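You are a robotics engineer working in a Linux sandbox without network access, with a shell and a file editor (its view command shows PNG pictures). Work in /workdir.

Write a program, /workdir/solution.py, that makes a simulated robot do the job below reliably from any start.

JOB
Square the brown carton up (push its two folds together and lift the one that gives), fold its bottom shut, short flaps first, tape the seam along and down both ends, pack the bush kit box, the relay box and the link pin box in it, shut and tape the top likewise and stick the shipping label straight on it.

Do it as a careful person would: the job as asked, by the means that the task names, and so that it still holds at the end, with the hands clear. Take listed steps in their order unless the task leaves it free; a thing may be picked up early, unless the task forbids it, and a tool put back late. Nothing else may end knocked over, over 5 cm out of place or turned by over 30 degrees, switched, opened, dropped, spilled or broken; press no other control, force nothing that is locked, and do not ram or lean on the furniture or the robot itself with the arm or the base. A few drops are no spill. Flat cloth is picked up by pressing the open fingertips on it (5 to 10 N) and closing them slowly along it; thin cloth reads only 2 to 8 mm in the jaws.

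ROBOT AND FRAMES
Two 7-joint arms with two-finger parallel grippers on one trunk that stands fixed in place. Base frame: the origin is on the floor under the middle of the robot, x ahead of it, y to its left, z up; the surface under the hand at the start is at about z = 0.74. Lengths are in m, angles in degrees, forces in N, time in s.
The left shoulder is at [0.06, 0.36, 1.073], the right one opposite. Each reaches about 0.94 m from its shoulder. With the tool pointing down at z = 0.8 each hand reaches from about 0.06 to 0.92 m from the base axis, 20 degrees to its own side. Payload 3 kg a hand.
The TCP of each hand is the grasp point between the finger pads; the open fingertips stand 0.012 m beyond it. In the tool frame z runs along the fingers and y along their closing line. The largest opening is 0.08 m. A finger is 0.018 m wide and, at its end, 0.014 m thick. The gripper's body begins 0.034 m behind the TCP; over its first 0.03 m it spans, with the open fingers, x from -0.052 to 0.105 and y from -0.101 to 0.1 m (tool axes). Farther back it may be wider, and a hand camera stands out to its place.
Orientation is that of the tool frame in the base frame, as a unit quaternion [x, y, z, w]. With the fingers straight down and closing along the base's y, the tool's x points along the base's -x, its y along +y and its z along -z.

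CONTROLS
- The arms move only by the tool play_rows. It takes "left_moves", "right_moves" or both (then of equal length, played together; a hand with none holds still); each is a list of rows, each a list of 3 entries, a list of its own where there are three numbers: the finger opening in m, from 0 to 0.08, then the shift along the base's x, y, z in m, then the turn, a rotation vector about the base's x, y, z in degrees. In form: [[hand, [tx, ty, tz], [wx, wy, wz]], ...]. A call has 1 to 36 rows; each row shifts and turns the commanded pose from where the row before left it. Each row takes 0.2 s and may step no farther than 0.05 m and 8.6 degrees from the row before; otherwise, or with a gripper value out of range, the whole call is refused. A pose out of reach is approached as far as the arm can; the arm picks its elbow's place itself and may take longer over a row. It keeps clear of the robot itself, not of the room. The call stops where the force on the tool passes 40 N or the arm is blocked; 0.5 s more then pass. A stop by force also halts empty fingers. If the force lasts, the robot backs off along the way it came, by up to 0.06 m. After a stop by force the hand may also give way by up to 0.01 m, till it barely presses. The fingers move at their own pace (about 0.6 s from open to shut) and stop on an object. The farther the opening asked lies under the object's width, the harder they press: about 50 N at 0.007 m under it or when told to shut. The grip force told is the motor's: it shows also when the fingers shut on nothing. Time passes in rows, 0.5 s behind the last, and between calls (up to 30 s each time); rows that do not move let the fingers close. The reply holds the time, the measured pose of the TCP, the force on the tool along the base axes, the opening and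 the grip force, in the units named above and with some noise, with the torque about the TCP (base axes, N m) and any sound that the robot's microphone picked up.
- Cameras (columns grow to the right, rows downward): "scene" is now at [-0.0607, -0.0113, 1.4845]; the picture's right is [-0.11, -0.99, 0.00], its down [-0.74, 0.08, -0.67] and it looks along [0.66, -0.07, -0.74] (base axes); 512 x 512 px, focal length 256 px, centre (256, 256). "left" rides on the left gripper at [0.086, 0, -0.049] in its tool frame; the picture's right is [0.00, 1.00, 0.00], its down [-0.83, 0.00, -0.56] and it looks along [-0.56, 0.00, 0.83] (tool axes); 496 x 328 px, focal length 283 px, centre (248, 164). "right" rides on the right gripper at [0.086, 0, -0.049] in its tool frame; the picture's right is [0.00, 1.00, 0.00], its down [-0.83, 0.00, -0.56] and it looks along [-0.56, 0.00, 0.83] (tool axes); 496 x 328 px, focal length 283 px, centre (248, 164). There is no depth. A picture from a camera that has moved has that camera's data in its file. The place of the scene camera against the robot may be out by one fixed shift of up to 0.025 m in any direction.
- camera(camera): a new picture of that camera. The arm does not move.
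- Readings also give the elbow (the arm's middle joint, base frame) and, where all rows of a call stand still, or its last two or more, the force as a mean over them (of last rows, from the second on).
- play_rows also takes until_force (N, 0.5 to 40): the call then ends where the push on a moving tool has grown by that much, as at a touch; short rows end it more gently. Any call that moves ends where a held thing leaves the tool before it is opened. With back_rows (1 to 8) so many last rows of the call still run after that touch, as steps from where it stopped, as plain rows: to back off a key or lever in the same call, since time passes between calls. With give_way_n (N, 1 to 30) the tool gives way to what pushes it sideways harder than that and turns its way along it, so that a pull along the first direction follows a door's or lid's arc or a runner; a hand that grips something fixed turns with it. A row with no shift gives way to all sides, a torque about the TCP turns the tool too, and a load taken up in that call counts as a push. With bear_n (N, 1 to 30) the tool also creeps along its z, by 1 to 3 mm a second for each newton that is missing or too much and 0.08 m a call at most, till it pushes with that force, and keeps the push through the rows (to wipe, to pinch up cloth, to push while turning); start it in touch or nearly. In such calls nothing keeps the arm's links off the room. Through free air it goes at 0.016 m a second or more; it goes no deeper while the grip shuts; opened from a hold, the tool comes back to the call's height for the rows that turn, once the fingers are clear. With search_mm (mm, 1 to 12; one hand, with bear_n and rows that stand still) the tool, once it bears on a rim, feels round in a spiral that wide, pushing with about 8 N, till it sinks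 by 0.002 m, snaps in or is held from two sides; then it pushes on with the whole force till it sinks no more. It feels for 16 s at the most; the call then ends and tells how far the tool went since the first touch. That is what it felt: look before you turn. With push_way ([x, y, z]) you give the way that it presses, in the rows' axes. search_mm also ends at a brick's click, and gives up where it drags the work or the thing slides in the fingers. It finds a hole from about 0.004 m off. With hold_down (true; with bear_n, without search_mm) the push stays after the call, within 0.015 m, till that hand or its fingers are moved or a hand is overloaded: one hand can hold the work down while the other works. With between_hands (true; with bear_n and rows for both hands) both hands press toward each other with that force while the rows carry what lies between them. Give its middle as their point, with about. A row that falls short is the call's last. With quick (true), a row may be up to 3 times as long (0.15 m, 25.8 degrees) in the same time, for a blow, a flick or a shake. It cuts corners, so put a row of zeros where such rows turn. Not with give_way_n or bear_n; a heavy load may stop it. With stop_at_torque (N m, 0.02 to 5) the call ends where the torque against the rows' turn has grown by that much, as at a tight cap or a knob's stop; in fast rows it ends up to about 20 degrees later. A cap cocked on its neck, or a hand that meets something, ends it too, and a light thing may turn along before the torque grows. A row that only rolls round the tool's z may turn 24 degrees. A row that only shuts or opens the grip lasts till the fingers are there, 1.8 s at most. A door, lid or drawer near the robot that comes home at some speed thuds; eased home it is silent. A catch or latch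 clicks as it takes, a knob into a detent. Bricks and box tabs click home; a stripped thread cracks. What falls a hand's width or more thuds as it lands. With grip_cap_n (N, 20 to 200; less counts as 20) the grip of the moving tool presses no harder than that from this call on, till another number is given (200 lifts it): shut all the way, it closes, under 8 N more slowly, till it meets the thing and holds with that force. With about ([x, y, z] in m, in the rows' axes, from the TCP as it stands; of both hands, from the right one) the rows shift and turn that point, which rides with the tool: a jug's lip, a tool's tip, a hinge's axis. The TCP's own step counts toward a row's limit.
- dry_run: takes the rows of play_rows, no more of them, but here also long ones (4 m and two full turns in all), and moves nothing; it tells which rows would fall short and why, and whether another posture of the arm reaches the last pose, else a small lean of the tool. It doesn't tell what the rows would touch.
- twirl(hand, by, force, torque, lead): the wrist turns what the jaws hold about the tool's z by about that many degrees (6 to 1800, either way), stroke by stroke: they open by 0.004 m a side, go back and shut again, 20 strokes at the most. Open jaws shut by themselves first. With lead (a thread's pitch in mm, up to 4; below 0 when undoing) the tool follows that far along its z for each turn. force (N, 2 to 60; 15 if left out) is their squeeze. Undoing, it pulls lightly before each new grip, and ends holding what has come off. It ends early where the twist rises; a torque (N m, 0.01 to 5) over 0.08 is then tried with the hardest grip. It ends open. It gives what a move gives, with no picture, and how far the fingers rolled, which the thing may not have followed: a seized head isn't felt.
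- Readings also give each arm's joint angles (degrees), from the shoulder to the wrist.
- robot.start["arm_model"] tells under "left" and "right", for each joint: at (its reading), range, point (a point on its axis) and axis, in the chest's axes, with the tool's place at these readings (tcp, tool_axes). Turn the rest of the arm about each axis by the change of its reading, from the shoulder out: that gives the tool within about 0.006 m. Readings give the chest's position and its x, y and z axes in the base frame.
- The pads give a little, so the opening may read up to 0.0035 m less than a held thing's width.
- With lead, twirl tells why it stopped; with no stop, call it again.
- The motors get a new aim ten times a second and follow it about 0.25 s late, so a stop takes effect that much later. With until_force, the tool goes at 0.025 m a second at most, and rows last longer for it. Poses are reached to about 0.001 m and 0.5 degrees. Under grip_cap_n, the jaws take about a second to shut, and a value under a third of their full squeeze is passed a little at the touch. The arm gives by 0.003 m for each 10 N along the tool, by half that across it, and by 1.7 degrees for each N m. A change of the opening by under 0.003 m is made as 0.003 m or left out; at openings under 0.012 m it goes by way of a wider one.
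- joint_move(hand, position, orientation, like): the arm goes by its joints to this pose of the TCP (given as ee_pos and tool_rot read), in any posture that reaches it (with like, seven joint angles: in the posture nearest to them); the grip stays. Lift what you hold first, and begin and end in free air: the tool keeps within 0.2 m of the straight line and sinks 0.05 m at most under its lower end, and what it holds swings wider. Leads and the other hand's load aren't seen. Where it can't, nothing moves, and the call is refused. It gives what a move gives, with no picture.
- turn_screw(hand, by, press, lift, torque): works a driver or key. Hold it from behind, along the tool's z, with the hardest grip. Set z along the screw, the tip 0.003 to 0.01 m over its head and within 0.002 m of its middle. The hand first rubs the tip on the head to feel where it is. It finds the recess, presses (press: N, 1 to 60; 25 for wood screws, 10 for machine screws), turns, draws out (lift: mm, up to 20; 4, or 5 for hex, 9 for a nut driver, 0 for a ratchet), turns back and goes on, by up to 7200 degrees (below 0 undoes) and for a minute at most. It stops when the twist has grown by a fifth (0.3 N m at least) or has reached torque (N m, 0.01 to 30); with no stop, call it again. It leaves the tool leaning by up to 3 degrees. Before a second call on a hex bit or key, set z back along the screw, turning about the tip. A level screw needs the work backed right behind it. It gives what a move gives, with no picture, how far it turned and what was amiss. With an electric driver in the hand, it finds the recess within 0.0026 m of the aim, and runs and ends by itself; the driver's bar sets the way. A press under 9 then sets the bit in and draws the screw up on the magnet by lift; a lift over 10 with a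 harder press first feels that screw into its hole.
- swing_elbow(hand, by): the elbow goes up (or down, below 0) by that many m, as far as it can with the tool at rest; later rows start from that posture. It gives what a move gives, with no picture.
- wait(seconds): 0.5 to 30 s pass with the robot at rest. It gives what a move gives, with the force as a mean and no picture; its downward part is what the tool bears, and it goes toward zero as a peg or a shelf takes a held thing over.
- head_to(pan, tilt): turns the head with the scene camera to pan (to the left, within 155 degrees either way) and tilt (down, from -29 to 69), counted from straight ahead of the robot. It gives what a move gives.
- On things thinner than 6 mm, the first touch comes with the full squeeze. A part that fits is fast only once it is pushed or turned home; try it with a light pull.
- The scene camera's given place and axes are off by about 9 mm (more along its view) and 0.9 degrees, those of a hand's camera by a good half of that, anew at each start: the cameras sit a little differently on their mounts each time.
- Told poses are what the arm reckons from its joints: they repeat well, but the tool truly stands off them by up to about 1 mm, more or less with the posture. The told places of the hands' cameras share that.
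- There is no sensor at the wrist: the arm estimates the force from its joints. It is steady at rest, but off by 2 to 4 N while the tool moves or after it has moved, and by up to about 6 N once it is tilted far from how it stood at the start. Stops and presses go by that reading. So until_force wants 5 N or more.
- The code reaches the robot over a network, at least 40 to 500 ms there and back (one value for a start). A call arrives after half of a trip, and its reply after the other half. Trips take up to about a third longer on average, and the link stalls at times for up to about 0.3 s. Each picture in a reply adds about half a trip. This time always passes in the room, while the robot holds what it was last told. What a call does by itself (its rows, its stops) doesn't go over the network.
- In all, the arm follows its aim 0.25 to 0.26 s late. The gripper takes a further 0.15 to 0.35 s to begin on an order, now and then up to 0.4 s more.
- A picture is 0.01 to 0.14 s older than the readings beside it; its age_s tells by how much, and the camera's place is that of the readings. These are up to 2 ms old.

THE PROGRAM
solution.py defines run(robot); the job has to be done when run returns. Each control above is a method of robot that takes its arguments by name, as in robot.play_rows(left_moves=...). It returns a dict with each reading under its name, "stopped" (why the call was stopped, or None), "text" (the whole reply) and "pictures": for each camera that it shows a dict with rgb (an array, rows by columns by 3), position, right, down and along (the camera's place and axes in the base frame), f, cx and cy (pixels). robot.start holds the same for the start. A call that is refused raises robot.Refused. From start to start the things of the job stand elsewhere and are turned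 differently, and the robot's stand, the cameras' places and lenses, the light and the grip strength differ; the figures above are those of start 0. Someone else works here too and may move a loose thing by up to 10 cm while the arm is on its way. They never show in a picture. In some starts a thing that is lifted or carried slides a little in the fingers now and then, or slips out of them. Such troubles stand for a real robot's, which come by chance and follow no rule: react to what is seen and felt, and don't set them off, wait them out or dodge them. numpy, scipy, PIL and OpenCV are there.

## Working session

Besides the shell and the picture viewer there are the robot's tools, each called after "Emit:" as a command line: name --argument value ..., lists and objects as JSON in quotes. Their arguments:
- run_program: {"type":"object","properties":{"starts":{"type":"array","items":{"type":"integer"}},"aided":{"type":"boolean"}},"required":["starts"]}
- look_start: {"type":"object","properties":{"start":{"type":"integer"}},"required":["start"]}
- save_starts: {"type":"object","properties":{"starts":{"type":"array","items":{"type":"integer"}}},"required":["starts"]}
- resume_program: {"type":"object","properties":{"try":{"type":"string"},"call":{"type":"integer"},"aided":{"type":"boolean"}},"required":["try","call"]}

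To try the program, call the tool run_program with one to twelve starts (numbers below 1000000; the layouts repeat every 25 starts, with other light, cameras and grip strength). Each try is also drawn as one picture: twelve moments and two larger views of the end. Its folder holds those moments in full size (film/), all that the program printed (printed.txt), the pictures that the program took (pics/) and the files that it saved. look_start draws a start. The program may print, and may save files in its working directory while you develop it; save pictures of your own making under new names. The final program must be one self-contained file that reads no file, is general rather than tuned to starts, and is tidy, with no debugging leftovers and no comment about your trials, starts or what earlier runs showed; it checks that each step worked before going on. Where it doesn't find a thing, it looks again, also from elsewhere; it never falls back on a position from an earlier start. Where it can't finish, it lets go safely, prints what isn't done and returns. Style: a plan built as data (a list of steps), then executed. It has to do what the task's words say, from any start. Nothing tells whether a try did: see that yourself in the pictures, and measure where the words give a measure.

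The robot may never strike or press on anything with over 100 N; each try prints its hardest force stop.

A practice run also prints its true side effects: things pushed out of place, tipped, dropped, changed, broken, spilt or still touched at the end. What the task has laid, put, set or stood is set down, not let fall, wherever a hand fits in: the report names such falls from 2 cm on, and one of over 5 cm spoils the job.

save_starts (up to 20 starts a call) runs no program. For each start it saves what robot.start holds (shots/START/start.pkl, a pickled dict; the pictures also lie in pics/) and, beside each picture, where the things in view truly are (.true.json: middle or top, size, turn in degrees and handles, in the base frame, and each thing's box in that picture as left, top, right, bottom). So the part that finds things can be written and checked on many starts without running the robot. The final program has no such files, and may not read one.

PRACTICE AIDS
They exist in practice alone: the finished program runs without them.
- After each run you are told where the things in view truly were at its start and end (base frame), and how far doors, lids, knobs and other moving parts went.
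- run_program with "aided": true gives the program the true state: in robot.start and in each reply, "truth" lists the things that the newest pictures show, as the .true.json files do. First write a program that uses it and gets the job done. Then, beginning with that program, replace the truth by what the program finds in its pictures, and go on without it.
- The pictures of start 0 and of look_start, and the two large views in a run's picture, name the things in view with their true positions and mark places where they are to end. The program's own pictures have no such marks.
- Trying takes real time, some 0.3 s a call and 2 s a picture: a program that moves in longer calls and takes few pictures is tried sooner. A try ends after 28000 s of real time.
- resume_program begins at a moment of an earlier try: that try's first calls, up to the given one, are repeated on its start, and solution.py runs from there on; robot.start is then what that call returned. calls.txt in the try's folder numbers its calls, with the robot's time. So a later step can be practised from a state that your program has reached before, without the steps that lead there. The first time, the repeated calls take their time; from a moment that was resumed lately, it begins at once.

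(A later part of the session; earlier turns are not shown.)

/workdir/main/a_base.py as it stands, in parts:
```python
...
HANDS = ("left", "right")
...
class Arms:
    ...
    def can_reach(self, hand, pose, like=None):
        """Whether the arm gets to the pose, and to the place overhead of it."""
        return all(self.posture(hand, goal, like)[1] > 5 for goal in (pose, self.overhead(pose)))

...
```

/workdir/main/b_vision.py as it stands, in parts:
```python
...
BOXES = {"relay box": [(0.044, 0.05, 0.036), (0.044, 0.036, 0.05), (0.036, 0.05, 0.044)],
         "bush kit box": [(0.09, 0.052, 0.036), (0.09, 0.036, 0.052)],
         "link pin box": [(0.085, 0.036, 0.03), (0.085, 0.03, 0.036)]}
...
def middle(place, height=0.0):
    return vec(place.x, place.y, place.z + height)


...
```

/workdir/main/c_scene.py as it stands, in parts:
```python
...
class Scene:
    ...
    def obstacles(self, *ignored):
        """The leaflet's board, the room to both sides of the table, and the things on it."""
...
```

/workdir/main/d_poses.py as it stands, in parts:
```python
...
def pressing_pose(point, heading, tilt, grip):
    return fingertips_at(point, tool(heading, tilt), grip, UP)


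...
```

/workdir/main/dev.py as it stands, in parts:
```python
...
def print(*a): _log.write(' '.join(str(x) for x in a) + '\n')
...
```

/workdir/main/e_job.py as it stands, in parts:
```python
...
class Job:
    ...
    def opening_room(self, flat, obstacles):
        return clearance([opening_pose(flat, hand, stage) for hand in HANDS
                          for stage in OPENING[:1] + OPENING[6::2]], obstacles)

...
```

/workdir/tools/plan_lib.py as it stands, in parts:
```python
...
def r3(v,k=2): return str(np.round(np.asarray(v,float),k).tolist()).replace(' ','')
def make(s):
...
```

```bash
cd /workdir && cat main/b_vision.py
```

```text
# ---------------------------------------------------------------------------------------------
# The things of the job, as convex parts whose outline can be matched with a picture
# ---------------------------------------------------------------------------------------------

# Shares of red, green and blue, with the light balanced so that the table is grey.
GREY = np.full(3, 1 / 3)
COLOURS = {"grey": GREY, "brown": vec(0.41, 0.335, 0.255), "orange": vec(0.5, 0.32, 0.18),
           "red": vec(0.58, 0.22, 0.2), "yellow": vec(0.47, 0.39, 0.14),
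           "green": vec(0.26, 0.42, 0.32), "blue": vec(0.23, 0.3, 0.47)}

CARD = 0.0035
HALF_LENGTH, HALF_WIDTH = 0.11375, 0.0785
FLAP = 0.075
FEEDER_HEIGHT = 0.075
HALF_LABEL = (0.057, 0.038)
LABEL_PINCH = 0.025

# The ways in which each box can lie, upright first: its length, its width and its height.
BOXES = {"relay box": [(0.044, 0.05, 0.036), (0.044, 0.036, 0.05), (0.036, 0.05, 0.044)],
         "bush kit box": [(0.09, 0.052, 0.036), (0.09, 0.036, 0.052)],
         "link pin box": [(0.085, 0.036, 0.03), (0.085, 0.03, 0.036)]}

# Where a rigid thing is: the middle of its foot, its heading, how far its nose dips and, for a
# box, its size as it lies.
Place = namedtuple("Place", "x y yaw z dip size", defaults=(TABLE, 0.0, None))

# The squared-up carton: its middle, the heading of its seam, the height of the long flaps'
# hinges, its shear, and how far each upper flap is folded in from upright.
Carton = namedtuple("Carton", "x y yaw z skew left right short", defaults=(0.0, 0.0, 0.0, 0.0))

# parts(place) lists convex parts; the thing looks the same after a turn by `period`. A camera
# aims `height` over its foot from `distance`. Its blocks are (x, y, half x, half y, height).
Thing = namedtuple("Thing", "colour parts period foot height distance blocks")


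def middle(place, height=0.0):
    return vec(place.x, place.y, place.z + height)


def orientation(place):
    return turn(UP, place.yaw) @ turn(LEFT, place.dip)


def centre_of(box):
    return middle(box) + orientation(box)[:, 2] * box.size[2] / 2


def relative(pose, place):
    """A hand's pose in the frame of a thing."""
    return Pose((pose.p - middle(place)) @ orientation(place), orientation(place).T @ pose.R)


def absolute(hold, place):
    """The hand's pose that brings a thing, held like this, to a place."""
    return Pose(middle(place) + orientation(place) @ hold.p, orientation(place) @ hold.R)


def slipped(hold, before, after):
    """The new hold on a thing that first seemed to be at one place and now at another."""
    return absolute(relative(hold, after), before)


def rigid(*parts):
    return lambda place: [middle(place) + part @ orientation(place).T for part in parts]


def flat_panels():
    """The upper faces of the flat carton's four walls and of their flaps."""
    panels = []
    for first, last, reach in (((-0.185, 0.0033), (0.035, 0.0033), 0.1268),
                               ((0.035, 0.0033), (0.185, 0.0085), 0.1252),
                               ((-0.035, 0.0098), (0.185, 0.0098), 0.1268),
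                               ((-0.185, 0.0046), (-0.035, 0.0098), 0.1252)):
        for more, half in ((0.0015, 0.0505), (-0.0025, reach)):
            panels.append(np.array([(x + end * more, y, z) for y in (-half, half)
                                    for end, (x, z) in ((-1, first), (1, last))]))
    return panels


def box_parts(place):
    length, width, height = place.size
    corners = block((-length / 2, length / 2), (-width / 2, width / 2), (0.002, height - 0.0013))
    return rigid(corners)(place)


def carton_parts(carton):
    along = way(carton.yaw)
    across = way(carton.yaw + 90 - carton.skew)
    hinges = [middle(carton) + along * HALF_LENGTH * a + across * HALF_WIDTH * b
              for a in (-1, 1) for b in (-1, 1)]
    parts = [np.array(hinges + [corner - UP * (carton.z - TABLE) for corner in hinges])]
    for outward, reach, span, drop, angle in (
            (across, HALF_WIDTH, along * (HALF_LENGTH - CARD), 0.0, carton.left),
            (-across, HALF_WIDTH, along * (HALF_LENGTH - CARD), 0.0, carton.right),
            (along, HALF_LENGTH, across * (HALF_WIDTH - CARD), CARD, carton.short),
            (-along, HALF_LENGTH, across * (HALF_WIDTH - CARD), CARD, carton.short)):
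        hinge = middle(carton, -drop) + outward * (reach - CARD / 2)
        length = (UP * cos(angle) - outward * sin(angle)) * FLAP
        face = (UP * sin(angle) + outward * cos(angle)) * CARD / 2
        parts.append(hinge + block((-1, 1), (0, 1), (-1, 1)) @ np.array([span, length, face]))
    return parts


def hanging_label():
    """The label as it hangs from the fingers, counted from where their tips pinch it."""
    first, strips = -AHEAD * LABEL_PINCH, []
    for droop in (0, 10, 15):
        last = first + vec(cos(droop), 0, -sin(droop)) * HALF_LABEL[0] * 2 / 3
        strips.append(np.array([end + LEFT * HALF_LABEL[1] * side
                                for end in (first, last) for side in (-1, 1)]))
        first = last
    return strips


GUN_HANDLE = block((-0.1503, -0.0229), (-0.027, -0.006), (0.015, 0.0416))
GUN_HUB = np.array([vec(0.0363, 0.0099, 0.0533) + way(k) * 0.036 for k in range(0, 360, 15)])
GUN_GRIP = vec(-0.06, -0.0165, 0.032)
GUN_ROLLER = vec(0.141, -0.048, 0.029)

THINGS = {
    "flat carton": Thing("brown", rigid(*flat_panels()), 180, TABLE, 0.01, 0.5,
                         [(0, 0, 0.188, 0.127, 0.013)]),
    "carton": Thing("brown", carton_parts, 180, None, -0.04, 0.46, []),
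    "tape gun": Thing("red", rigid(GUN_HANDLE, GUN_HUB), 360, TABLE, 0.045, 0.32,
                      [(-0.087, -0.0165, 0.066, 0.012, 0.044), (0.036, 0.008, 0.055, 0.055, 0.058),
                       (0.11, -0.035, 0.044, 0.028, 0.058)]),
    "label": Thing("white", rigid(block((-0.057, 0.057), (-0.038, 0.038), (0,))), 180,
                   TABLE + FEEDER_HEIGHT, 0.0, 0.24,
                   [(0.027, 0, 0.06, 0.059, FEEDER_HEIGHT), (0, 0, *HALF_LABEL, FEEDER_HEIGHT)]),
    "held label": Thing("white", rigid(*hanging_label()), 180, None, 0.0, 0.33, []),
    "relay box": Thing("yellow", box_parts, 180, TABLE, 0.02, 0.24, []),
    "bush kit box": Thing("blue", box_parts, 180, TABLE, 0.02, 0.24, []),
    "link pin box": Thing("green", box_parts, 180, TABLE, 0.02, 0.24, []),
}


# ---------------------------------------------------------------------------------------------
# Vision
# ---------------------------------------------------------------------------------------------

class Camera:
    """What is learnt about one camera: how it really sits, and how it sees the table's grey."""

    def __init__(self, name):
        self.name = name
        self.mount = np.zeros(6)
        self.doubt = np.repeat((0.018, 0.014) if name == "scene" else (0.005, 0.008), 3)
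        self.table = None


class View:
    """One picture, with the geometry that ties it to the base frame."""

    def __init__(self, camera, picture, opening=None):
        self.camera = camera
        self.position = np.array(picture["position"], float)
        self.axes = np.column_stack([picture[key] for key in ("right", "down", "along")])
        self.focal = picture["f"]
        self.centre = vec(picture["cx"], picture["cy"]) - 0.5
        rgb = cv2.GaussianBlur(np.asarray(picture["rgb"], np.float32), (0, 0), 0.7)
        self.size = rgb.shape[:2]
        self.free = np.ones(self.size, bool) if opening is None else ~self.fingers(opening)
        if camera.table is None:
            camera.table = self.table_colour(rgb)
        self.rgb = rgb / camera.table
        self.chroma = (self.rgb + 0.04) / (self.rgb.sum(2, keepdims=True) + 0.12)

    def fingers(self, opening):
        """The pixels that the camera's own hand may cover."""
        lean = turn(LEFT, -CAMERA_LEAN) @ axes(LEFT, UP)
        covered = np.zeros(self.size, np.uint8)
        for side in (-1, 1):
            finger = np.vstack([
                block((-0.014, 0.014), (opening / 2 - 0.005, opening / 2 + 0.02), (0.017,)),
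                block((-0.017, 0.017), (opening / 2 - 0.005, opening / 2 + 0.04), (-0.034,))])
            local = (finger * vec(1, side, 1) - CAMERA_AT) @ lean
            pixels = self.centre + self.focal * local[:, :2] / local[:, 2:]
            cv2.fillConvexPoly(covered, cv2.convexHull(pixels.round().astype(np.int32)), 1)
        return cv2.dilate(covered, np.ones((15, 15), np.uint8)) > 0

    def table_colour(self, rgb):
        spots = block(np.arange(0.6, 0.93, 0.01), np.arange(-0.5, 0.5, 0.01), (TABLE,))
        samples = self.sample(rgb, spots)[self.shows(self.project(spots))]
        total = samples.sum(1)
        plain = samples[(np.ptp(samples, axis=1) < 0.11 * total) & (total > 150) & (total < 560)]
        require(len(plain) > 50, f"the {self.camera.name} camera does not show the table")
        return np.median(plain, axis=0)

    def project(self, points, mount=None):
        mount = self.camera.mount if mount is None else mount
        local = (points - self.position) @ self.axes - mount[:3]
        local = local + np.cross(local, mount[3:])
        return self.centre + self.focal * local[:, :2] / np.maximum(local[:, 2:], 0.02)

    def ground(self, pixel, height):
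        """The point at this height that a pixel shows."""
        mount = self.camera.mount
        local = np.r_[(pixel - self.centre) / self.focal, 1]
        ray = self.axes @ (local - np.cross(local, mount[3:]))
        origin = self.position + self.axes @ mount[:3]
        return origin + ray * (height - origin[2]) / min(ray[2], -0.05)

    def shows(self, pixels, border=3):
        """Which pixels lie in the picture and clear of the fingers."""
        columns, rows = pixels.round().astype(int).T
        inside = ((columns >= border) & (columns < self.size[1] - border)
                  & (rows >= border) & (rows < self.size[0] - border))
        return inside & self.free[rows * inside, columns * inside]

    def sample(self, image, points):
        columns, rows = self.project(points).round().astype(int).T
        return image[np.clip(rows, 0, self.size[0] - 1), np.clip(columns, 0, self.size[1] - 1)]

    def mask(self, *colours):
        """The pixels that are closer to one of these colours than to any other."""
        if colours == ("white",):
            return (self.rgb.min(2) > 1.35) & self.free
        distances = [np.linalg.norm(self.chroma - value, axis=2) for value in COLOURS.values()]
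        wanted = [list(COLOURS).index(colour) for colour in colours]
        return np.isin(np.argmin(distances, axis=0), wanted) & self.free

    def likeness(self, colour):
        """A picture that is about 1 on this colour and 0 round it, and the same times brightness."""
        if colour == "white":
            return np.float32(np.dstack([self.rgb[..., 2] / 1.6] * 2))
        if colour == "red":
            hue = np.clip((self.chroma[..., 0] - self.chroma[..., 1]) / 0.33, 0, 1.2)
        else:
            line = COLOURS[colour] - GREY
            along = (self.chroma - GREY) @ line / (line @ line)
            aside = np.linalg.norm(self.chroma - GREY - along[..., None] * line, axis=2)
            penalty = np.maximum(aside / np.linalg.norm(line) - 0.45, 0)
            hue = np.clip(np.clip(along, 0, 1.2) - 2 * penalty, 0, None)
        return np.float32(np.dstack([hue, hue * self.rgb.mean(2)]))

    def cover(self, parts):
        """The pixels that the parts would cover."""
        covered = np.zeros(self.size, np.uint8)
        for part in parts:
            corners = np.clip(self.project(part) * 16, -1e5, 1e5).round().astype(np.int32)
            cv2.fillConvexPoly(covered, cv2.convexHull(corners), 1, shift=4)
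        return covered > 0

    def outline(self, parts):
        """Visible points of the parts' joint outline: weights on their corners, and normals."""
        pixels = self.project(np.vstack(parts))
        weights, normals, first = [], [], 0
        for part in parts:
            own = pixels[first:first + len(part)]
            hull = first + cv2.convexHull(np.float32(own), returnPoints=False)[:, 0]
            for a, b in zip(hull, np.roll(hull, -1)):
                edge = pixels[b] - pixels[a]
                length = np.linalg.norm(edge)
                count = int(min(length / 3 + 0.5, 120))
                for share in (np.arange(count) + 0.5) / max(count, 1):
                    weights.append(np.zeros(len(pixels)))
                    weights[-1][[a, b]] = 1 - share, share
                    normals.append(vec(edge[1], -edge[0]) / length)
            first += len(part)
        weights, normals = np.reshape(weights, (-1, len(pixels))), np.reshape(normals, (-1, 2))
        points = weights @ pixels
        keep = self.shows(points, 5)
        columns, rows = ((points + 2.5 * normals) * keep[:, None]).round().astype(int).T
        keep &= ~self.cover(parts)[rows, columns]
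        return weights[keep], normals[keep]


def edge_offsets(likeness, points, normals, reach):
    """How far out along each normal the colour ends, and whether it clearly does."""
    steps = np.arange(-reach - 2, reach + 2.01, 0.5)
    lines = points[:, None] + normals[:, None] * steps[:, None]
    beside = normals[:, None, ::-1] * (1, -1)
    samples = sum(cv2.remap(likeness, np.float32(lines + beside * shift), None, cv2.INTER_LINEAR,
                            borderMode=cv2.BORDER_REPLICATE) for shift in (-1, 0, 1)) / 3
    hue, amount = samples[..., 0], samples[..., 1]
    drop = hue[:, :-8] - hue[:, 8:]
    slope = np.maximum(amount[:, 3:-5] - amount[:, 5:-3], 0)
    steps = steps[4:-4]
    best = np.argmax(drop * np.exp(-0.5 * (steps / reach) ** 2), axis=1)
    near = slope ** 2 * (abs(steps - steps[best, None]) <= 2)
    return near @ steps / (near.sum(1) + 1e-9), drop[np.arange(len(best)), best] > 0.25


def fit(views, thing, guess, doubt, calibrate=False, reaches=(18, 12, 8, 5, 4, 3, 3)):
    """Move the thing's model until its outline lies on the colour edges in all the views.

    `doubt` gives the spread of each free entry of the guess. With `calibrate` the cameras'
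    mounts are fitted too. Gives the result and the share of the outline that was matched.
    """
    cameras = list(dict.fromkeys(view.camera for view in views)) if calibrate else []
    spread = np.concatenate([list(doubt.values())] + [camera.doubt for camera in cameras])
    prior = np.concatenate([[getattr(guess, key) for key in doubt], np.zeros(6 * len(cameras))])
    values = np.concatenate([prior[:len(doubt)]] + [camera.mount for camera in cameras])
    likenesses = [view.likeness(thing.colour) for view in views]

    def unpack(values):
        mounts = dict(zip(cameras, values[len(doubt):].reshape(-1, 6)))
        return guess._replace(**dict(zip(doubt, values))), mounts

    def corners(values):
        place, mounts = unpack(values)
        points = np.vstack(thing.parts(place))
        return [view.project(points, mounts.get(view.camera)) for view in views]

    share = 0.0
    for reach in reaches:
        parts, now = thing.parts(unpack(values)[0]), corners(values)
        nudged = [corners(values + 0.01 * nudge) for nudge in np.diag(spread)]
        slopes, misses, total = [], [], 0
        for index, view in enumerate(views):
            weights, normals = view.outline(parts)
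            if len(weights):
                offsets, clear = edge_offsets(likenesses[index], weights @ now[index], normals,
                                              reach)
                moves = [(weights @ (moved[index] - now[index]) * normals).sum(1) * 100
                         for moved in nudged]
                slopes.append(np.transpose(moves)[clear])
                misses.append(offsets[clear])
                total += len(weights)
        if total < 20:
            return guess, 0.0
        slopes, misses, change = np.vstack(slopes), np.concatenate(misses), np.zeros(len(values))
        for scale in (reach, reach / 2, reach / 4):
            trust = 0.2 / (1 + ((misses - slopes @ change) / scale) ** 2)
            change = np.linalg.solve(slopes.T * trust @ slopes + np.eye(len(values)),
                                     slopes.T * trust @ misses + (prior - values) / spread)
        values = values + change * spread
        share = np.sum(abs(misses - slopes @ change) < 1.5) / total
        for camera, mount in unpack(values)[1].items():
            camera.mount = mount
    return unpack(values)[0], share


def centroid(mask):
    moments = cv2.moments(np.uint8(mask), True)
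    return vec(moments["m10"], moments["m01"]) / max(moments["m00"], 1)


def blobs(mask, join):
    """The patches of a mask, largest first; pieces less than `join` pixels apart count as one."""
    mask = np.uint8(cv2.blur(np.float32(mask), (3, 3)) > 0.4)
    size = 2 * int(join / 2) + 1
    labels = cv2.connectedComponents(cv2.dilate(mask, np.ones((size, size), np.uint8)))[1] * mask
    areas = np.bincount(labels.ravel())[1:]
    return [labels == index + 1 for index in np.argsort(-areas)[:20] if areas[index] >= 15]


def filled(blob):
    """A patch with its print and other gaps filled in."""
    hull = cv2.convexHull(cv2.findNonZero(np.uint8(blob)))
    return cv2.fillConvexPoly(np.zeros(blob.shape, np.uint8), hull, 1) > 0


def sketch(view, name, guess, allowed):
    """Roughly where the thing is, from the patch of its colour that its shape covers best.

    Only places that `allowed(x, y)` accepts count. Gives None where no patch fits.
    """
    thing = THINGS[name]
    height = guess.z + thing.height
    scale = view.focal / np.linalg.norm(view.ground(view.centre, height) - view.position)
    best, best_overlap = None, 0.5
    for blob in blobs(view.mask(thing.colour), scale * (0.06 if name == "tape gun" else 0.008)):
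        blob = blob if name == "tape gun" else filled(blob) & view.free
        spot = view.ground(centroid(blob), height)
        if not allowed(*spot[:2]):
            continue
        place = guess._replace(x=spot[0], y=spot[1])
        for yaw in np.arange(0, thing.period, 10.0):
            place = place._replace(yaw=yaw)
            for _ in range(2):
                cover = view.cover(thing.parts(place)) & view.free
                shift = (spot - view.ground(centroid(cover), height)) * cover.any()
                place = place._replace(x=place.x + shift[0], y=place.y + shift[1])
            cover = view.cover(thing.parts(place)) & view.free
            overlap = np.sum(cover & blob) / np.sum(cover | blob)
            if overlap > best_overlap:
                best, best_overlap = place, overlap
            if overlap < 0.15 and thing.period == 180:
                break
    return best


def placings(views, carton):
    """The two places round about where the carton's corners fall best on its colour."""
    corners = np.vstack(carton_parts(carton._replace(x=0, y=0, yaw=0)))
    corners += 0.1 * (corners.mean(0) - corners)
    masks = [cv2.blur(np.float32(view.mask("brown", "orange")), (7, 7)) for view in views]
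    offsets = np.arange(-0.165, 0.17, 0.015)
    spots = block(carton.x + offsets, carton.y + offsets, (0,))
    found = []
    for yaw in carton.yaw + np.arange(-90, 90, 10):
        points = np.vstack(spots[:, None] + corners @ turn(UP, yaw).T)
        hits = sum(view.sample(mask, points) for view, mask in zip(views, masks))
        scores = hits.reshape(len(spots), -1).mean(1)
        x, y, _ = spots[scores.argmax()]
        found.append((scores.max(), carton._replace(x=x, y=y, yaw=yaw)))
    return [place for _, place in sorted(found)[-2:]]


def table_edges(view):
    """The table's near edge (x) and its left and right edges (y), from the head camera."""
    xs, ys = np.arange(0.4, 1.1, 0.005), np.arange(-0.9, 0.9, 0.005)
    spots = block(xs, ys, (TABLE,))
    shade = view.sample(view.rgb.mean(2), spots).reshape(len(ys), len(xs))
    tint = view.sample(np.linalg.norm(view.chroma - GREY, axis=2), spots).reshape(shade.shape)
    step = np.median((shade[:, 4:] - shade[:, :-4])[abs(ys) < 0.5], axis=0)
    near = xs[2 + np.argmax(step * (xs[2:-2] < 0.66))]
    unlike = np.maximum(abs(np.log(shade + 0.01)) / 0.35, tint / 0.03) > 1
    off_table = unlike[:, (xs > near + 0.02) & (xs < near + 0.5)].mean(1)
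    edges = []
    for side in (1, -1):
        outward, flags = ys[::side] * side, off_table[::side]
        jump = [flags[i:i + 8].mean() - flags[i - 12:i].mean() if 0.45 < y < 0.85 else -1
                for i, y in enumerate(outward)]
        edges.append(side * outward[np.argmax(jump)])
    return near, edges[0], edges[1]


def board_foot(view):
    """Where the leaflet's board meets the table: how far ahead, and from which y to which."""
    xs, ys = np.arange(0.82, 1.25, 0.005), np.arange(-0.5, 0.55, 0.005)
    white = view.sample(view.rgb.min(2), block(xs, ys, (TABLE,))).reshape(len(ys), len(xs)) > 1.4
    patches = [patch for patch in blobs(white, 3) if patch.any(1).sum() > 45]
    if not patches:
        return xs[-1], ys[0], ys[-1]
    first = np.argmax(patches[0].sum(0) > 2)
    span = ys[patches[0][:, first:first + 36].any(1)]
    return xs[first], span.min(), span.max()
```

```bash
cd /workdir && cat tools/B; cat tools/S; cat tools/L; ls runs | tail -8; W=170; cut -c1-170 runs/085_start3/log.txt | head -90
```

```text
#!/usr/bin/env python
"""B [last=N] [v=1,2] [tries=N] [from=RUN:STEP] [skip=..] [extra=file]: builds the development solution.py"""
import sys,base64,pickle,ast,glob
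o=dict(a.split('=') for a in sys.argv[1:]); st=None
if 'from' in o:
    r,k=o['from'].split(':'); d=glob.glob(f'/workdir/runs/{r}*')[0]; raw=open(f'{d}/state{k}.pkl','rb').read(); st=base64.b64encode(raw)
    print('resume',d.split('/')[-1],'call',pickle.loads(raw)['n'],'| calls.txt:',open(d+'/calls.txt').read().strip().split('\n')[-1][:60])
src=''.join(open(f'/workdir/main/{f}.py').read() for f in('a_base','b_vision','c_scene','d_poses','e_job','dev'))
src+=f"\nSTATE={st!r}\nLAST={o.get('last',99)}\nVERBOSE=[{o.get('v','')}]\nTRACE=[{o.get('t','')}]\nSKIP=[{o.get('skip','')}]\nTRIES={o.get('tries',4)}\n"+(open(o['extra']).read() if 'extra' in o else '')
ast.parse(src); open('/workdir/solution.py','w').write(src)
#!/usr/bin/env python
"""S RUN: the notable lines of each start's log"""
import sys,glob,re
for d in sorted(glob.glob(f'/workdir/runs/{sys.argv[1]}*')):
    L=open(d+'/log.txt').read().split('\n'); print('==',d.split('/')[-1],*[l.strip() for l in L if 'site' in l][:1]); step=''; tape=[]; down=[]; q=[]; n=0
    for l in L:
        if l.startswith('['): step=l.split(']')[0]+']'; continue
        t=l.strip()
        if t.startswith('tape'): tape.append(t[6:9]); continue
        if t.startswith('down'): down.append(t.split()[1]); continue
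        if t.startswith('fit carton'): q.append(re.search(r' q(\S+)',t)[1]); continue
        if t.startswith('fit') and 'err' in t:
            e=list(map(float,t.split('err')[1].split()))
            if max(abs(e[0]),abs(e[1]))<4.5 or step=='[0]': continue
        elif t.startswith('held'):
            v=eval(re.findall(r'\[.*?\]',t)[0]); a=eval(re.findall(r'\[.*?\]',t)[1])
            if max(map(abs,a))<3 and max(map(abs,v))<8: continue
        elif t.startswith('press'):
            if len(t.split(' r [')[0].split())<9: continue
        elif t.endswith('heard snap') or t.endswith('heard rip, snap') or t.startswith(('site','Could','fit')) or not t: continue
        elif t.startswith('label'):
            last=t; continue
        n+=1
        if n<int(sys.argv[2] if len(sys.argv)>2 else 14) or t.startswith(('end','DONE','GAVE')): print(' ',step,t.replace('stopped in ','').replace('the commanded pose is now the measured one','')[:150])
    print('  tape',*tape,'| down',*down,'|',[l.strip() for l in L if l.startswith('   label')][-1:],'| fits',len(q))
#!/bin/bash
d=$(ls -d /workdir/runs/*/ | tail -1); echo $d; cut -c1-${W:-230} $d/log.txt | tail -${1:-60}
081_start4
082_start4
083_start0
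084_start0
085_start1
085_start2
085_start3
085_start5
[0] find the things #0 t0 real 0
   fit flat carton [0.752,-0.09] -93.0 q0.98 err -3.8 1.9 0.0
   fit flat carton [0.755,-0.092] -93.4 q0.98 err -0.9 0.2 -0.4
   fit relay box [0.598,0.156] -60.0 q0.00 err 5.8 2.7 -26.0
   fit bush kit box [0.61,-0.4] 40.1 q1.00 err -6.0 4.8 1.1
   fit link pin box [0.81,0.135] 10.0 q0.00 err 7.1 -1.0 11.0
   fit tape gun [0.803,0.306] 11.5 q0.90 err 26.1 4.8 -1.5
   fit label [0.753,-0.357] -18.7 q1.00 err -7.8 3.3 -1.7
   fit label [0.759,-0.359] -16.8 q1.00 err -1.8 0.5 0.2
   site [0.63,-0.04] table [0.53,0.555,-0.74] [0.915,-0.36,0.11]
[1] move the boxes out of the way #37 t77 real 59
   fit relay box [0.593,0.155] -34.3 q1.00 err 0.9 1.9 -0.3
   #44 STOP stopped in row 5 (left hand): the held thing left the tool; the commanded pose is now the  [-2,0,0] [2,1,0]
   TROUBLE #44 stopped in row 5 (left hand): the held thing left the tool; the commanded pose is now the measured one @ clear_boxes:1413,set_aside:1400
Could not move the boxes out of the way: stopped in row 5 (left hand): the held thing left the tool; the commanded pose is now the measured one
   down 22 mm [-1,0,1]
[1] move the boxes out of the way #51 t105 real 81
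   fit relay box [0.601,0.152] -20.3 q1.00 err 0.4 1.2 -0.3
   down -1 mm [0,-1,1]
   fit bush kit box [0.614,-0.406] 38.7 q1.00 err -1.5 -0.8 -0.3
   down 0 mm [0,0,0]
   fit link pin box [0.804,0.139] -0.9 q0.98 err 0.9 2.6 0.1
   down 1 mm [0,0,0]
[2] make room round the flat carton #85 t193 real 164
   fit flat carton [0.757,-0.091] -93.3 q0.94 err 1.1 1.1 -0.3
   REFUSED joint_move it found no way there; nothing moved
   REFUSED joint_move it found no way there; nothing moved
   REFUSED joint_move it found no way there; nothing moved
   TROUBLE #94 the left arm finds no way: it found no way there; nothing moved @ slide_flat:1443,reach:340
Could not make room round the flat carton: the left arm finds no way: it found no way there; nothing moved
[2] make room round the flat carton #95 t214 real 181
   fit flat carton [0.757,-0.091] -93.3 q0.96 err 1.1 1.5 -0.3
   REFUSED joint_move it found no way there; nothing moved
   REFUSED joint_move it found no way there; nothing moved
   REFUSED joint_move it found no way there; nothing moved
   TROUBLE #102 the left arm finds no way: it found no way there; nothing moved @ slide_flat:1443,reach:340
Could not make room round the flat carton: the left arm finds no way: it found no way there; nothing moved
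[2] make room round the flat carton #103 t231 real 194
   fit flat carton [0.757,-0.091] -93.3 q0.97 err 1.0 1.5 -0.3
   REFUSED joint_move it found no way there; nothing moved
   REFUSED joint_move it found no way there; nothing moved
   REFUSED joint_move it found no way there; nothing moved
   TROUBLE #110 the left arm finds no way: it found no way there; nothing moved @ slide_flat:1443,reach:340
Could not make room round the flat carton: the left arm finds no way: it found no way there; nothing moved
[2] make room round the flat carton #111 t247 real 206
   fit flat carton [0.757,-0.091] -93.3 q0.96 err 0.9 1.4 -0.3
   REFUSED joint_move it found no way there; nothing moved
   REFUSED joint_move it found no way there; nothing moved
   REFUSED joint_move it found no way there; nothing moved
   TROUBLE #118 the left arm finds no way: it found no way there; nothing moved @ slide_flat:1443,reach:340
Could not make room round the flat carton: the left arm finds no way: it found no way there; nothing moved
GAVE UP
end #119 t263 real 218
```

```bash
cd /workdir && cut -c1-170 runs/085_start5/log.txt | sed -n '1,200p'
```

```text
[0] find the things #0 t0 real 0
   fit flat carton [0.712,-0.062] -104.3 q0.98 err -2.1 5.1 -0.3
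   fit flat carton [0.714,-0.066] -103.9 q0.97 err -0.8 0.7 0.1
   fit relay box [0.691,0.196] -90.0 q0.00 err 10.0 -1.7 86.0
   fit bush kit box [0.715,-0.371] -40.0 q1.00 err -0.6 4.7 2.0
   fit link pin box [0.78,0.194] 20.0 q0.00 err 9.6 -0.3 -5.0
   fit tape gun [0.773,0.345] 11.3 q0.90 err 13.3 4.2 0.3
   fit label [0.848,-0.291] -20.8 q1.00 err -4.7 2.8 1.2
   fit label [0.853,-0.294] -21.3 q1.00 err -0.1 -0.3 0.7
   site [0.64,-0.01] table [0.53,0.6,-0.7] [1.015,-0.185,0.285]
[1] move the boxes out of the way #38 t62 real 51
   fit relay box [0.68,0.198] 4.3 q1.00 err -1.4 0.2 0.3
   down -0 mm [1,0,0]
   fit bush kit box [0.718,-0.377] -41.6 q0.95 err 2.0 -0.5 0.4
   #59 heard thud
   #59 STOP stopped in row 11 (right hand): the held thing left the tool; the commanded pose is now th [2,0,0] [1,0,1]
   TROUBLE #59 stopped in row 11 (right hand): the held thing left the tool; the commanded pose is now the measured one @ clear_boxes:1413,set_aside:1400
Could not move the boxes out of the way: stopped in row 11 (right hand): the held thing left the tool; the commanded pose is now the measured one
   down 25 mm [0,1,1]
[1] move the boxes out of the way #68 t122 real 104
   fit bush kit box [0.71,-0.397] -69.5 q0.87 err 1.4 -1.6 0.5
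   down -1 mm [0,0,0]
   fit link pin box [0.769,0.194] 25.2 q1.00 err -0.7 -0.2 0.2
   down 0 mm [0,0,-1]
[2] make room round the flat carton #93 t178 real 155
   fit flat carton [0.713,-0.064] -103.7 q0.93 err -1.9 2.2 0.3
[3] move the boxes that it hemmed in #97 t186 real 163
[4] square the carton up #97 t186 real 163
   fit carton [0.6496,-0.0092] 51.9 z0.917 [-8,1,1,2] q0.81 | true [0.642,-0.02,0.911] -129 b:0,0,0,0 t:0,0,0,0 w97
[5] turn the carton's ends to the hands #113 t229 real 214
   fit carton [0.6421,0.0036] 89.8 z0.917 [5,1,1,2] q0.86 | true [0.642,0.01,0.911] -90 b:0,0,0,0 t:0,0,0,0 w84
[6] fold the short bottom flaps #128 t250 real 233
   fit carton [0.6459,0.0076] 89.2 z0.917 [2,43,1,96] q0.72 | true [0.645,0.01,0.911] -91 b:39,-1,88,83 t:0,2,0,0 w87
[7] turn the carton for taping #146 t300 real 283
   fit carton [0.6396,-0.0111] 25.4 z0.917 [3,40,2,112] q0.72 | true [0.642,-0.01,0.911] -155 b:39,0,88,82 t:0,2,0,0 w87
[8] fold the long bottom flaps #161 t320 real 302
   fit carton [0.6359,-0.0047] 25.9 z0.917 [4,45,44,82] q0.74 | true [0.638,-0.003,0.911] -155 b:43,42,88,88 t:1,0,0,0 w87
[9] tape the bottom #175 t346 real 327
   fit tape gun [0.759,0.341] 11.5 q0.98 err -0.5 0.3 0.5
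   held tape gun [0.0,-0.8,0.1] [0.3,0.3] q1.00
   press r 5:10.1/54.8 6:11.9/54.5 r [-2,0,23] G44
   held tape gun [0.0,-0.2,2.1] [0.4,-0.5] q0.97
   press l 6:-0.2/22.0 12:3.9/22.0 15:4.6/22.0 18:6.6/22.2 r [-2,0,24] G43
   press l 3:0.1/22.0 6:0.6/22.0 8:4.8/22.0 9:7.1/22.0 r [-1,0,23] G43
   press r 4:8.5/60.5 4:8.5/60.5 5:8.6/60.5 5:10.4/60.5 r [2,0,25] G43
   press l 6:-1.9/22.0 12:2.3/22.0 17:4.1/22.2 20:5.7/22.5 22:5.4/22.5 24:6.2/22.5 r [2,0,25] G43
   #224 heard snap
[10] put the tape gun back #229 t453 real 493
   down -0 mm [1,-1,-3]
   fit tape gun [0.761,0.338] 11.7 q0.92 err -0.2 0.3 0.7
[11] make sure of the bottom tape #236 t466 real 508
   fit carton [0.6325,-0.0028] 24.7 z0.917 [1,92,87,87] q0.77 | true [0.632,-0.004,0.911] -156 b:90,90,90,90 t:1,1,0,0 w91
   tape 0.079
   tape 0.161
   tape 0.196
   tape 0.174
[12] turn the carton over #252 t484 real 522
   fit carton [0.64,-0.0091] 0.6 z0.844 [2,2,3,2] q0.90 | true [0.642,-0.01,0.748] 0 b:90,90,89,89 t:0,1,0,0 w91
[13] spread the top flaps #271 t523 real 567
   fit carton [0.64,-0.0081] 1.1 z0.844 [2,-46,-47,2] q0.76 | true [0.641,-0.008,0.748] 1 b:90,90,89,89 t:-46,-46,0,0 w91
[14] pack the relay box #281 t541 real 583
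   fit relay box [0.66,0.54] -89.8 q1.00 err -0.2 0.3 0.2
   held relay box [0.2,0.2,-1.8] [0.0,-1.8] q1.00
   held relay box [0.7,0.3,-2.1] [0.0,-2.3] q0.98
   #293 STOP stopped in row 22 (left hand): the arm was blocked (hand on something outside); the comman [3,1,-2] [0,1,0]
   down 1 mm [3,1,-2]
[15] pack the bush kit box #299 t575 real 614
   fit bush kit box [0.661,-0.552] -89.4 q0.99 err 1.3 0.4 0.6
   TROUBLE #306 the bush kit box is not in the fingers @ pack:1739,pick_up:1286
Could not pack the bush kit box: the bush kit box is not in the fingers
   fit carton [0.6406,-0.0074] 1.8 z0.844 [2,-46,-48,2] q0.78 | true [0.641,-0.009,0.748] 1 b:90,90,89,89 t:-46,-46,0,-1 w91
[15] pack the bush kit box #316 t606 real 634
   fit bush kit box [0.684,-0.64] -89.5 q0.78 err 0.8 0.8 0.5
   fit bush kit box [0.685,-0.64] 81.5 q0.24 err 1.6 1.1 -8.5
   held bush kit box [-0.1,0.8,-4.9] [0.0,0.4] q1.00
   held bush kit box [-0.1,0.8,-5.4] [0.0,0.4] q1.00
   down -4 mm [0,1,-2]
[16] pack the link pin box #342 t648 real 674
   fit link pin box [0.76,0.541] -89.9 q1.00 err -0.2 0.1 0.1
   held link pin box [-1.5,0.5,-4.3] [0.0,-2.8] q0.91
   held link pin box [-2.4,0.3,-5.4] [0.0,-3.0] q0.89
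   down 35 mm [0,0,0]
[17] raise the top flaps #361 t682 real 708
   fit carton [0.6405,-0.0083] 181.9 z0.844 [1,-8,-11,1] q0.85 | true [0.641,-0.009,0.748] 2 b:90,90,89,89 t:-12,-10,0,-1 w91
[18] turn the carton's ends to the hands #373 t705 real 725
   fit carton [0.6394,-0.0087] 90.5 z0.844 [1,8,-10,2] q0.77 | true [0.639,-0.011,0.748] -90 b:90,90,89,89 t:-12,-10,0,-1 w91
[19] fold the short top flaps #388 t730 real 751
   fit carton [0.6423,-0.0074] 90.4 z0.844 [1,36,-9,96] q0.69 | true [0.641,-0.01,0.748] -90 b:90,90,89,89 t:-12,35,86,83 w91
[20] turn the carton for taping #406 t780 real 816
   fit carton [0.639,-0.0095] 25.4 z0.844 [2,35,-11,111] q0.70 | true [0.641,-0.01,0.748] -90 b:90,90,89,89 t:-12,33,86,83 w91
[21] fold the long top flaps #421 t803 real 839
   fit carton [0.6382,-0.0082] 25.6 z0.844 [2,39,40,84] q0.75 | true [0.641,-0.01,0.748] -90 b:90,90,89,89 t:38,38,87,87 w91
[22] tape the top #435 t828 real 870
   fit tape gun [0.761,0.338] 11.7 q0.95 err 0.2 0.2 0.7
   held tape gun [0.0,-0.4,0.7] [0.4,0.2] q1.00
   press r 6:10.9/53.7 7:13.1/54.0 8:15.0/54.0 r [-2,0,24] G43
   held tape gun [0.0,-0.5,0.3] [0.3,0.2] q1.00
   press l 6:0.9/22.0 12:3.0/22.0 16:5.4/22.0 18:5.8/22.0 19:6.1/22.0 r [-1,0,24] G43
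   press l 3:-1.7/22.0 6:-1.7/22.0 10:3.0/22.0 11:6.5/22.0 r [-2,0,24] G42
   press r 4:8.4/59.5 5:10.8/59.5 r [2,0,24] G43
   press l 6:1.8/22.0 12:5.9/22.0 13:6.6/22.2 r [2,0,25] G42
   #480 heard rip, snap, rip
   #481 heard snap
[23] put the tape gun back #486 t934 real 1076
   down -1 mm [0,0,-4]
   fit tape gun [0.756,0.34] 11.9 q0.97 err -0.4 -0.4 0.9
[24] make sure of the top tape #493 t948 real 1093
   fit carton [0.6386,-0.0069] 25.6 z0.844 [2,89,89,87] q0.78 | true [0.641,-0.01,0.748] -90 b:90,90,89,89 t:90,90,90,90 w91
   tape 0.066
   tape 0.164
   tape 0.181
   tape 0.174
[25] lay the label on the top #509 t970 real 1108
   label #513 [69,-388,-30] -48 0 [0.814, 0.816]
   fit label [0.853,-0.294] -21.3 q1.00 
   label #523 [0,0,81] 0 55 [0.88, 0.971]
   held held label [1.8,2.4,0.1] [0.5,-0.7] q0.91
[26] press the label down #532 t1026 real 1221
   label #536 [-2,-2,0] -1 0 [0.844, 0.845]
   fit label [0.621,0.023] 25.4 q1.00 
   label #547 [-1,-2,0] -1 0 [0.845, 0.845]
   fit label [0.621,0.023] 25.4 q1.00 
[27] draw the hands clear #547 t1069 real 1255
DONE
end #549 t1071 real 1257
```

```bash
cd /workdir && cat tools/plan_lib.py; cat tools/dry.py; ls shots | head -50 | tr '\n' ' '
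```

```text
import sys,pickle,time; sys.path.insert(0,'/workdir/tools'); from lay import layout
exec(''.join(open(f'/workdir/main/{f}.py').read() for f in('a_base','b_vision','c_scene','d_poses','e_job')))
def r3(v,k=2): return str(np.round(np.asarray(v,float),k).tolist()).replace(' ','')
def make(s):
    T=layout(s); st=pickle.load(open(f'/workdir/shots/{s}/start.pkl','rb')); R=type('R',(),{'start':st}); j=Job(R); sc=j.scene
    v=View(sc.cameras['scene'],st['pictures']['scene']); sc.left,sc.right=0.8,-0.8; b=sc.spot('bush kit box',v); d=np.array(b[:2])-T['bush kit box']['centre'][:2]
    e=table_edges(v); sc.near,sc.left,sc.right=e[0]-d[0],e[1]-d[1],e[2]-d[1]; f=board_foot(v); sc.board=(min(f[0],1.08)-d[0],f[1],f[2])
    for n in BOXES: t=T[n]; sc.places[n]=Place(*t['centre'][:2],t['yaw']+90*(n=='relay box'),size=BOXES[n][0])
    t=T.get('red tape gun'); sc.places['tape gun']=Place(*t['centre'][:2],t['yaw']) if t else Place(.78,sc.left-.26,0)
    t=T['shipping label']; sc.places['label']=Place(*t['centre'][:2],wrap(t['yaw']+90,180),.815)
    t=T['brown carton inside']; p=vec(*t['top'])+.075*way(t['yaw'])+.045*way(t['yaw']+90); sc.places['flat carton']=Place(p[0],p[1],t['yaw'])
    sc.survey=lambda:0; j.survey(); return j
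"""Runs the plan on the kinematic mock with vision stubbed out: catches coding errors and reach problems."""
exec(open('/workdir/tools/plan_lib.py').read())
from mockbot import Mock
s=int(sys.argv[1]); j=make(s); sc=j.scene; m=Mock(s,verbose=False); j.arms=sc.arms=Arms(m)
def require(c,t):
    if not c and 'fingers' not in t and 'cut' not in t and 'between' not in t and 'grip' not in t and 'slipped' not in t: print('   (',t,')')
sc.snap=lambda n:type('V',(),{'position':j.arms.measured(n).p+j.arms.measured(n).R@CAMERA_AT}) if n!='scene' else None
def inspect(name,hand,side=180):
    sc.view_of(hand,middle(sc.places[name],THINGS[name].height),side,THINGS[name].distance); return sc.places[name]
sc.inspect=inspect; sc.in_fingers=lambda n,h,p,z=None,view=None:Place(0,0,0,0,0,z); sc.tape_shows=lambda *a:True; sc.in_carton=lambda n,h:sc.view_of(h,middle(sc.carton,-.06),180,.36,22) or True
def fit(v,t,g,d,*a,**k): return g,1.0
for i,st in enumerate(PLAN[1:],1):
    print(i,st.goal,m.n,'t%d'%m.t); st.action(j,*st.arguments)
print(m.n,m.t)
if len(sys.argv)>2: print(sc.carton)
0 1 10 11 12 13 14 15 16 17 18 19 2 20 21 22 23 24 3 4 5 6 7 8 9 
```

```bash
cd /workdir && cat tools/unroll.py; cat tools/off.py; cat x/rowwise.py; ls runs/085_start1
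```

```text
import sys; sys.path.insert(0,'/workdir/tools')
from off import *
import pickle,glob
run=sys.argv[1]; d=glob.glob(f'/workdir/runs/{run}*')[0]
st=pickle.load(open(d+'/state%s.pkl'%sys.argv[2],'rb')); c=Carton(*st['carton'])
shots=pickle.load(open(d+'/shots.pkl','rb'))
cams={k:Camera(k) for k in st['cams']}
for k,(m,t) in st['cams'].items(): cams[k].mount,cams[k].table=m,t
rows=[]
sel=[s for s in shots if s['n']<=st['n']][-int(sys.argv[3]):]
for s in sel:
    p=dict(s['picture']); p['rgb']=cv2.imdecode(p['rgb'],1); v=View(cams[s['camera']],p,s['opening'])
    u=np.arange(-0.21,0.21,0.0005); a=np.arange(-0.05,0.05,0.0005)
    U,A=np.meshgrid(u,a); L=HALF_LENGTH
    pts=middle(c,0.00175)+np.clip(U,-L,L)[...,None]*way(c.yaw)+A[...,None]*way(c.yaw+90)-np.maximum(abs(U)-L,0)[...,None]*UP
    px=v.project(pts.reshape(-1,3)).reshape(*U.shape,2)
    im=cv2.remap(np.ascontiguousarray(p['rgb']),np.float32(px),None,cv2.INTER_LINEAR)
    ch=cv2.remap(np.float32(v.chroma),np.float32(px),None,cv2.INTER_LINEAR); o=ch[...,0]-ch[...,2]
    g=np.uint8(np.clip(o*600,0,255)); im=np.hstack([im,np.dstack([g]*3)])
    for k in (0,1):
        for t in (-L-0.05,-L,L,L+0.05): x=int((t+0.21)/0.0005)+k*len(u); im[:25,x]=(255,0,0)
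    rows.append(im)
    mid=o[abs(a)<0.015].mean(0); side=o[abs(a)>0.033].mean(0)
    print(s['n'],s['camera'],'near',np.round((mid-side)[np.searchsorted(u,-L-np.arange(0.005,0.08,0.01))],2),'far',np.round((mid-side)[np.searchsorted(u,L+np.arange(0.005,0.08,0.01))],2),'top %.2f'%(mid-side)[abs(u)<0.1].mean())
cv2.imwrite('/workdir/view/a.png',cv2.resize(np.vstack(rows)[...,::-1],None,fx=0.8,fy=0.8,interpolation=cv2.INTER_AREA))
import pickle,sys,os,numpy as np
exec(open('/workdir/main/a_base.py').read()+open('/workdir/main/b_vision.py').read()+open('/workdir/main/c_scene.py').read())
def r3(v,k=3): return str(np.round(np.asarray(v,float),k).tolist()).replace(' ','')
def load(run):
    S=pickle.load(open(f'/workdir/runs/{run}/shots.pkl','rb')); cams={n:Camera(n) for n in('scene','left','right')}
    for s in S:
        p=s['picture']; p['rgb']=cv2.imdecode(p['rgb'],1); s['view']=View(cams[s['camera']],p,s['opening'])
    return S,cams
def overlay(s,parts,k=2,col=(255,0,255),im=None):
    v=s['view']; im=cv2.resize(s['picture']['rgb'],None,fx=k,fy=k,interpolation=cv2.INTER_CUBIC) if im is None else im
    w,n=v.outline(parts)
    for p in (w@v.project(np.vstack(parts))+.5)*k-.5: cv2.circle(im,tuple((p*16).round().astype(int).tolist()),12,col,-1,cv2.LINE_AA,4)
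    return im
def save(ims,cols,name='/workdir/view/a.png'):
    h=max(i.shape[0] for i in ims); w=max(i.shape[1] for i in ims); ims=[np.pad(i,((0,h-i.shape[0]),(0,w-i.shape[1]),(0,0))) for i in ims]; ims+=[ims[0]*0]*(-len(ims)%cols)
    cv2.imwrite(name,np.vstack([np.hstack(ims[i:i+cols]) for i in range(0,len(ims),cols)])[...,::-1])
_call = Arms.call
def call(self, control, **kw):
    if control == 'play_rows' and STEP[0].startswith('tape') and 'right_moves' not in kw and len(kw) == 1 and len(kw['left_moves']) > 9 and 0.015 < self.opening('left') < 0.03 and self.force('right')[2] > 15:
        c = JOB[0].scene.carton; out = []
        for row in kw['left_moves']:
            rep = _call(self, control, left_moves=[row]); m = self.measured('left')
            gun = m.R @ GUN_HOLD.R.T; d = m.p - gun @ (GUN_GRIP - GUN_ROLLER) - on_top(c, 0)
            out.append('%.0f,%.0f:%.0f%s' % (d @ way(c.yaw) * 1e3, d[2] * 1e3, self.force('left') @ way(c.yaw), ''.join(l[6:] for l in rep['text'].split('\n') if l.startswith('heard')).replace(' rip', 'r')))
            if 'snap' in rep['text']: self.robot.camera(camera='left'); self.robot.camera(camera='scene')
        print('   rows', *out); return rep
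    return _call(self, control, **kw)
Arms.call = call
JOB = []; _init = Job.__init__
def init(self, r): _init(self, r); JOB.append(self)
Job.__init__ = init
calls.txt
film
film.png
log.txt
pics
printed.txt
shots.pkl
solution.py
state0.pkl
state0r.pkl
state1.pkl
state10.pkl
state11.pkl
state12.pkl
state13.pkl
state14.pkl
state14r.pkl
state15.pkl
state16.pkl
state17.pkl
state18.pkl
state19.pkl
state2.pkl
state20.pkl
state21.pkl
state22.pkl
state23.pkl
state24.pkl
state25.pkl
state26.pkl
state27.pkl
state3.pkl
state4.pkl
state5.pkl
state6.pkl
state7.pkl
state8.pkl
state9.pkl
```

```bash
cd /workdir && cat > x/flats.py <<'E'
exec(open('/workdir/tools/plan_lib.py').read())
for s in range(25):
    j=make(s); f=j.scene.places['flat carton']; a=j.arms
    print(s, r3(f[:3]), 'site',r3(j.site[:2]),'near %.2f'%j.scene.near, [int(a.can_reach(h,pressing_pose(middle(f,0.035),f.yaw,0,0.07))) for h in HANDS], [int(a.can_reach(h,pressing_pose(middle(f,0.035),f.yaw+180,0,0.07))) for h in HANDS], 'room %.3f'%j.opening_room(f,j.scene.obstacles('flat carton',*BOXES)))
E
python x/flats.py; grep -n "heard" runs/085_start1/log.txt runs/085_start2/log.txt | cut -c1-100
```

```text
0 [0.71,-0.01,-97.0] site [0.68,0.04] near 0.58 [1, 0] [0, 1] room 0.061
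1 [0.7,0.03,-92.0] site [0.67,0.08] near 0.57 [1, 0] [0, 1] room -0.004
2 [0.68,-0.08,-110.0] site [0.67,0.02] near 0.52 [1, 0] [1, 1] room 0.055
3 [0.76,-0.09,-93.0] site [0.63,0.12] near 0.53 [0, 0] [0, 1] room -0.021
4 [0.74,0.05,-90.0] site [0.66,0.04] near 0.52 [1, 0] [0, 0] room -0.002
5 [0.71,-0.07,-104.0] site [0.64,-0.01] near 0.53 [1, 0] [1, 1] room 0.033
6 [0.68,-0.09,-108.0] site [0.64,0.02] near 0.52 [1, 0] [1, 1] room 0.077
7 [0.72,-0.07,-88.0] site [0.67,0.04] near 0.56 [0, 0] [0, 1] room 0.005
8 [0.71,-0.13,-91.0] site [0.63,0.0] near 0.51 [0, 0] [0, 1] room -0.014
9 [0.71,-0.19,-94.0] site [0.67,-0.03] near 0.50 [0, 1] [0, 1] room 0.003
10 [0.7,0.05,-101.0] site [0.65,0.04] near 0.52 [1, 0] [1, 1] room 0.029
11 [0.72,-0.07,-102.0] site [0.66,0.03] near 0.52 [0, 0] [0, 1] room 0.036
12 [0.71,-0.03,-72.0] site [0.64,0.05] near 0.52 [1, 1] [0, 1] room -0.025
13 [0.7,0.01,-106.0] site [0.64,0.12] near 0.51 [1, 0] [1, 1] room 0.001
14 [0.7,0.02,-94.0] site [0.63,0.08] near 0.52 [1, 0] [0, 1] room -0.014
15 [0.67,0.04,-95.0] site [0.66,0.05] near 0.53 [1, 0] [0, 1] room 0.039
16 [0.71,-0.04,-96.0] site [0.66,0.04] near 0.53 [1, 0] [0, 1] room -0.007
17 [0.72,-0.02,-90.0] site [0.63,0.04] near 0.52 [1, 0] [0, 1] room 0.004
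18 [0.73,0.02,-98.0] site [0.64,0.12] near 0.52 [1, 0] [1, 1] room -0.025
19 [0.69,-0.01,-79.0] site [0.63,0.08] near 0.53 [1, 1] [0, 1] room -0.021
20 [0.71,0.0,-94.0] site [0.63,0.04] near 0.53 [1, 0] [0, 1] room 0.026
21 [0.73,-0.1,-90.0] site [0.64,0.02] near 0.53 [0, 0] [0, 1] room -0.003
22 [0.7,-0.11,-81.0] site [0.64,0.01] near 0.52 [0, 1] [0, 1] room -0.007
23 [0.7,0.03,-111.0] site [0.63,0.04] near 0.52 [1, 0] [1, 1] room 0.010
24 [0.72,0.05,-86.0] site [0.63,0.04] near 0.51 [1, 0] [0, 1] room -0.019
runs/085_start1/log.txt:45:   #227 heard snap
runs/085_start1/log.txt:102:   #487 heard rip, snap, rip
runs/085_start1/log.txt:103:   #488 heard snap
runs/085_start2/log.txt:40:   #202 heard snap
runs/085_start2/log.txt:88:   #434 heard snap, rip, snap
```

```bash
cd /workdir && python tools/unroll.py 085_start5 25 2
```

```text
504 left near [ 0.18  0.09 -0.   -0.06 -0.08 -0.08 -0.04 -0.01] far [0.08 0.06 0.06 0.06 0.06 0.06 0.09 0.08] top 0.16
509 right near [0.24 0.18 0.18 0.18 0.19 0.19 0.19 0.19] far [ 0.17  0.14  0.12  0.08  0.04  0.02  0.   -0.02] top 0.16
```

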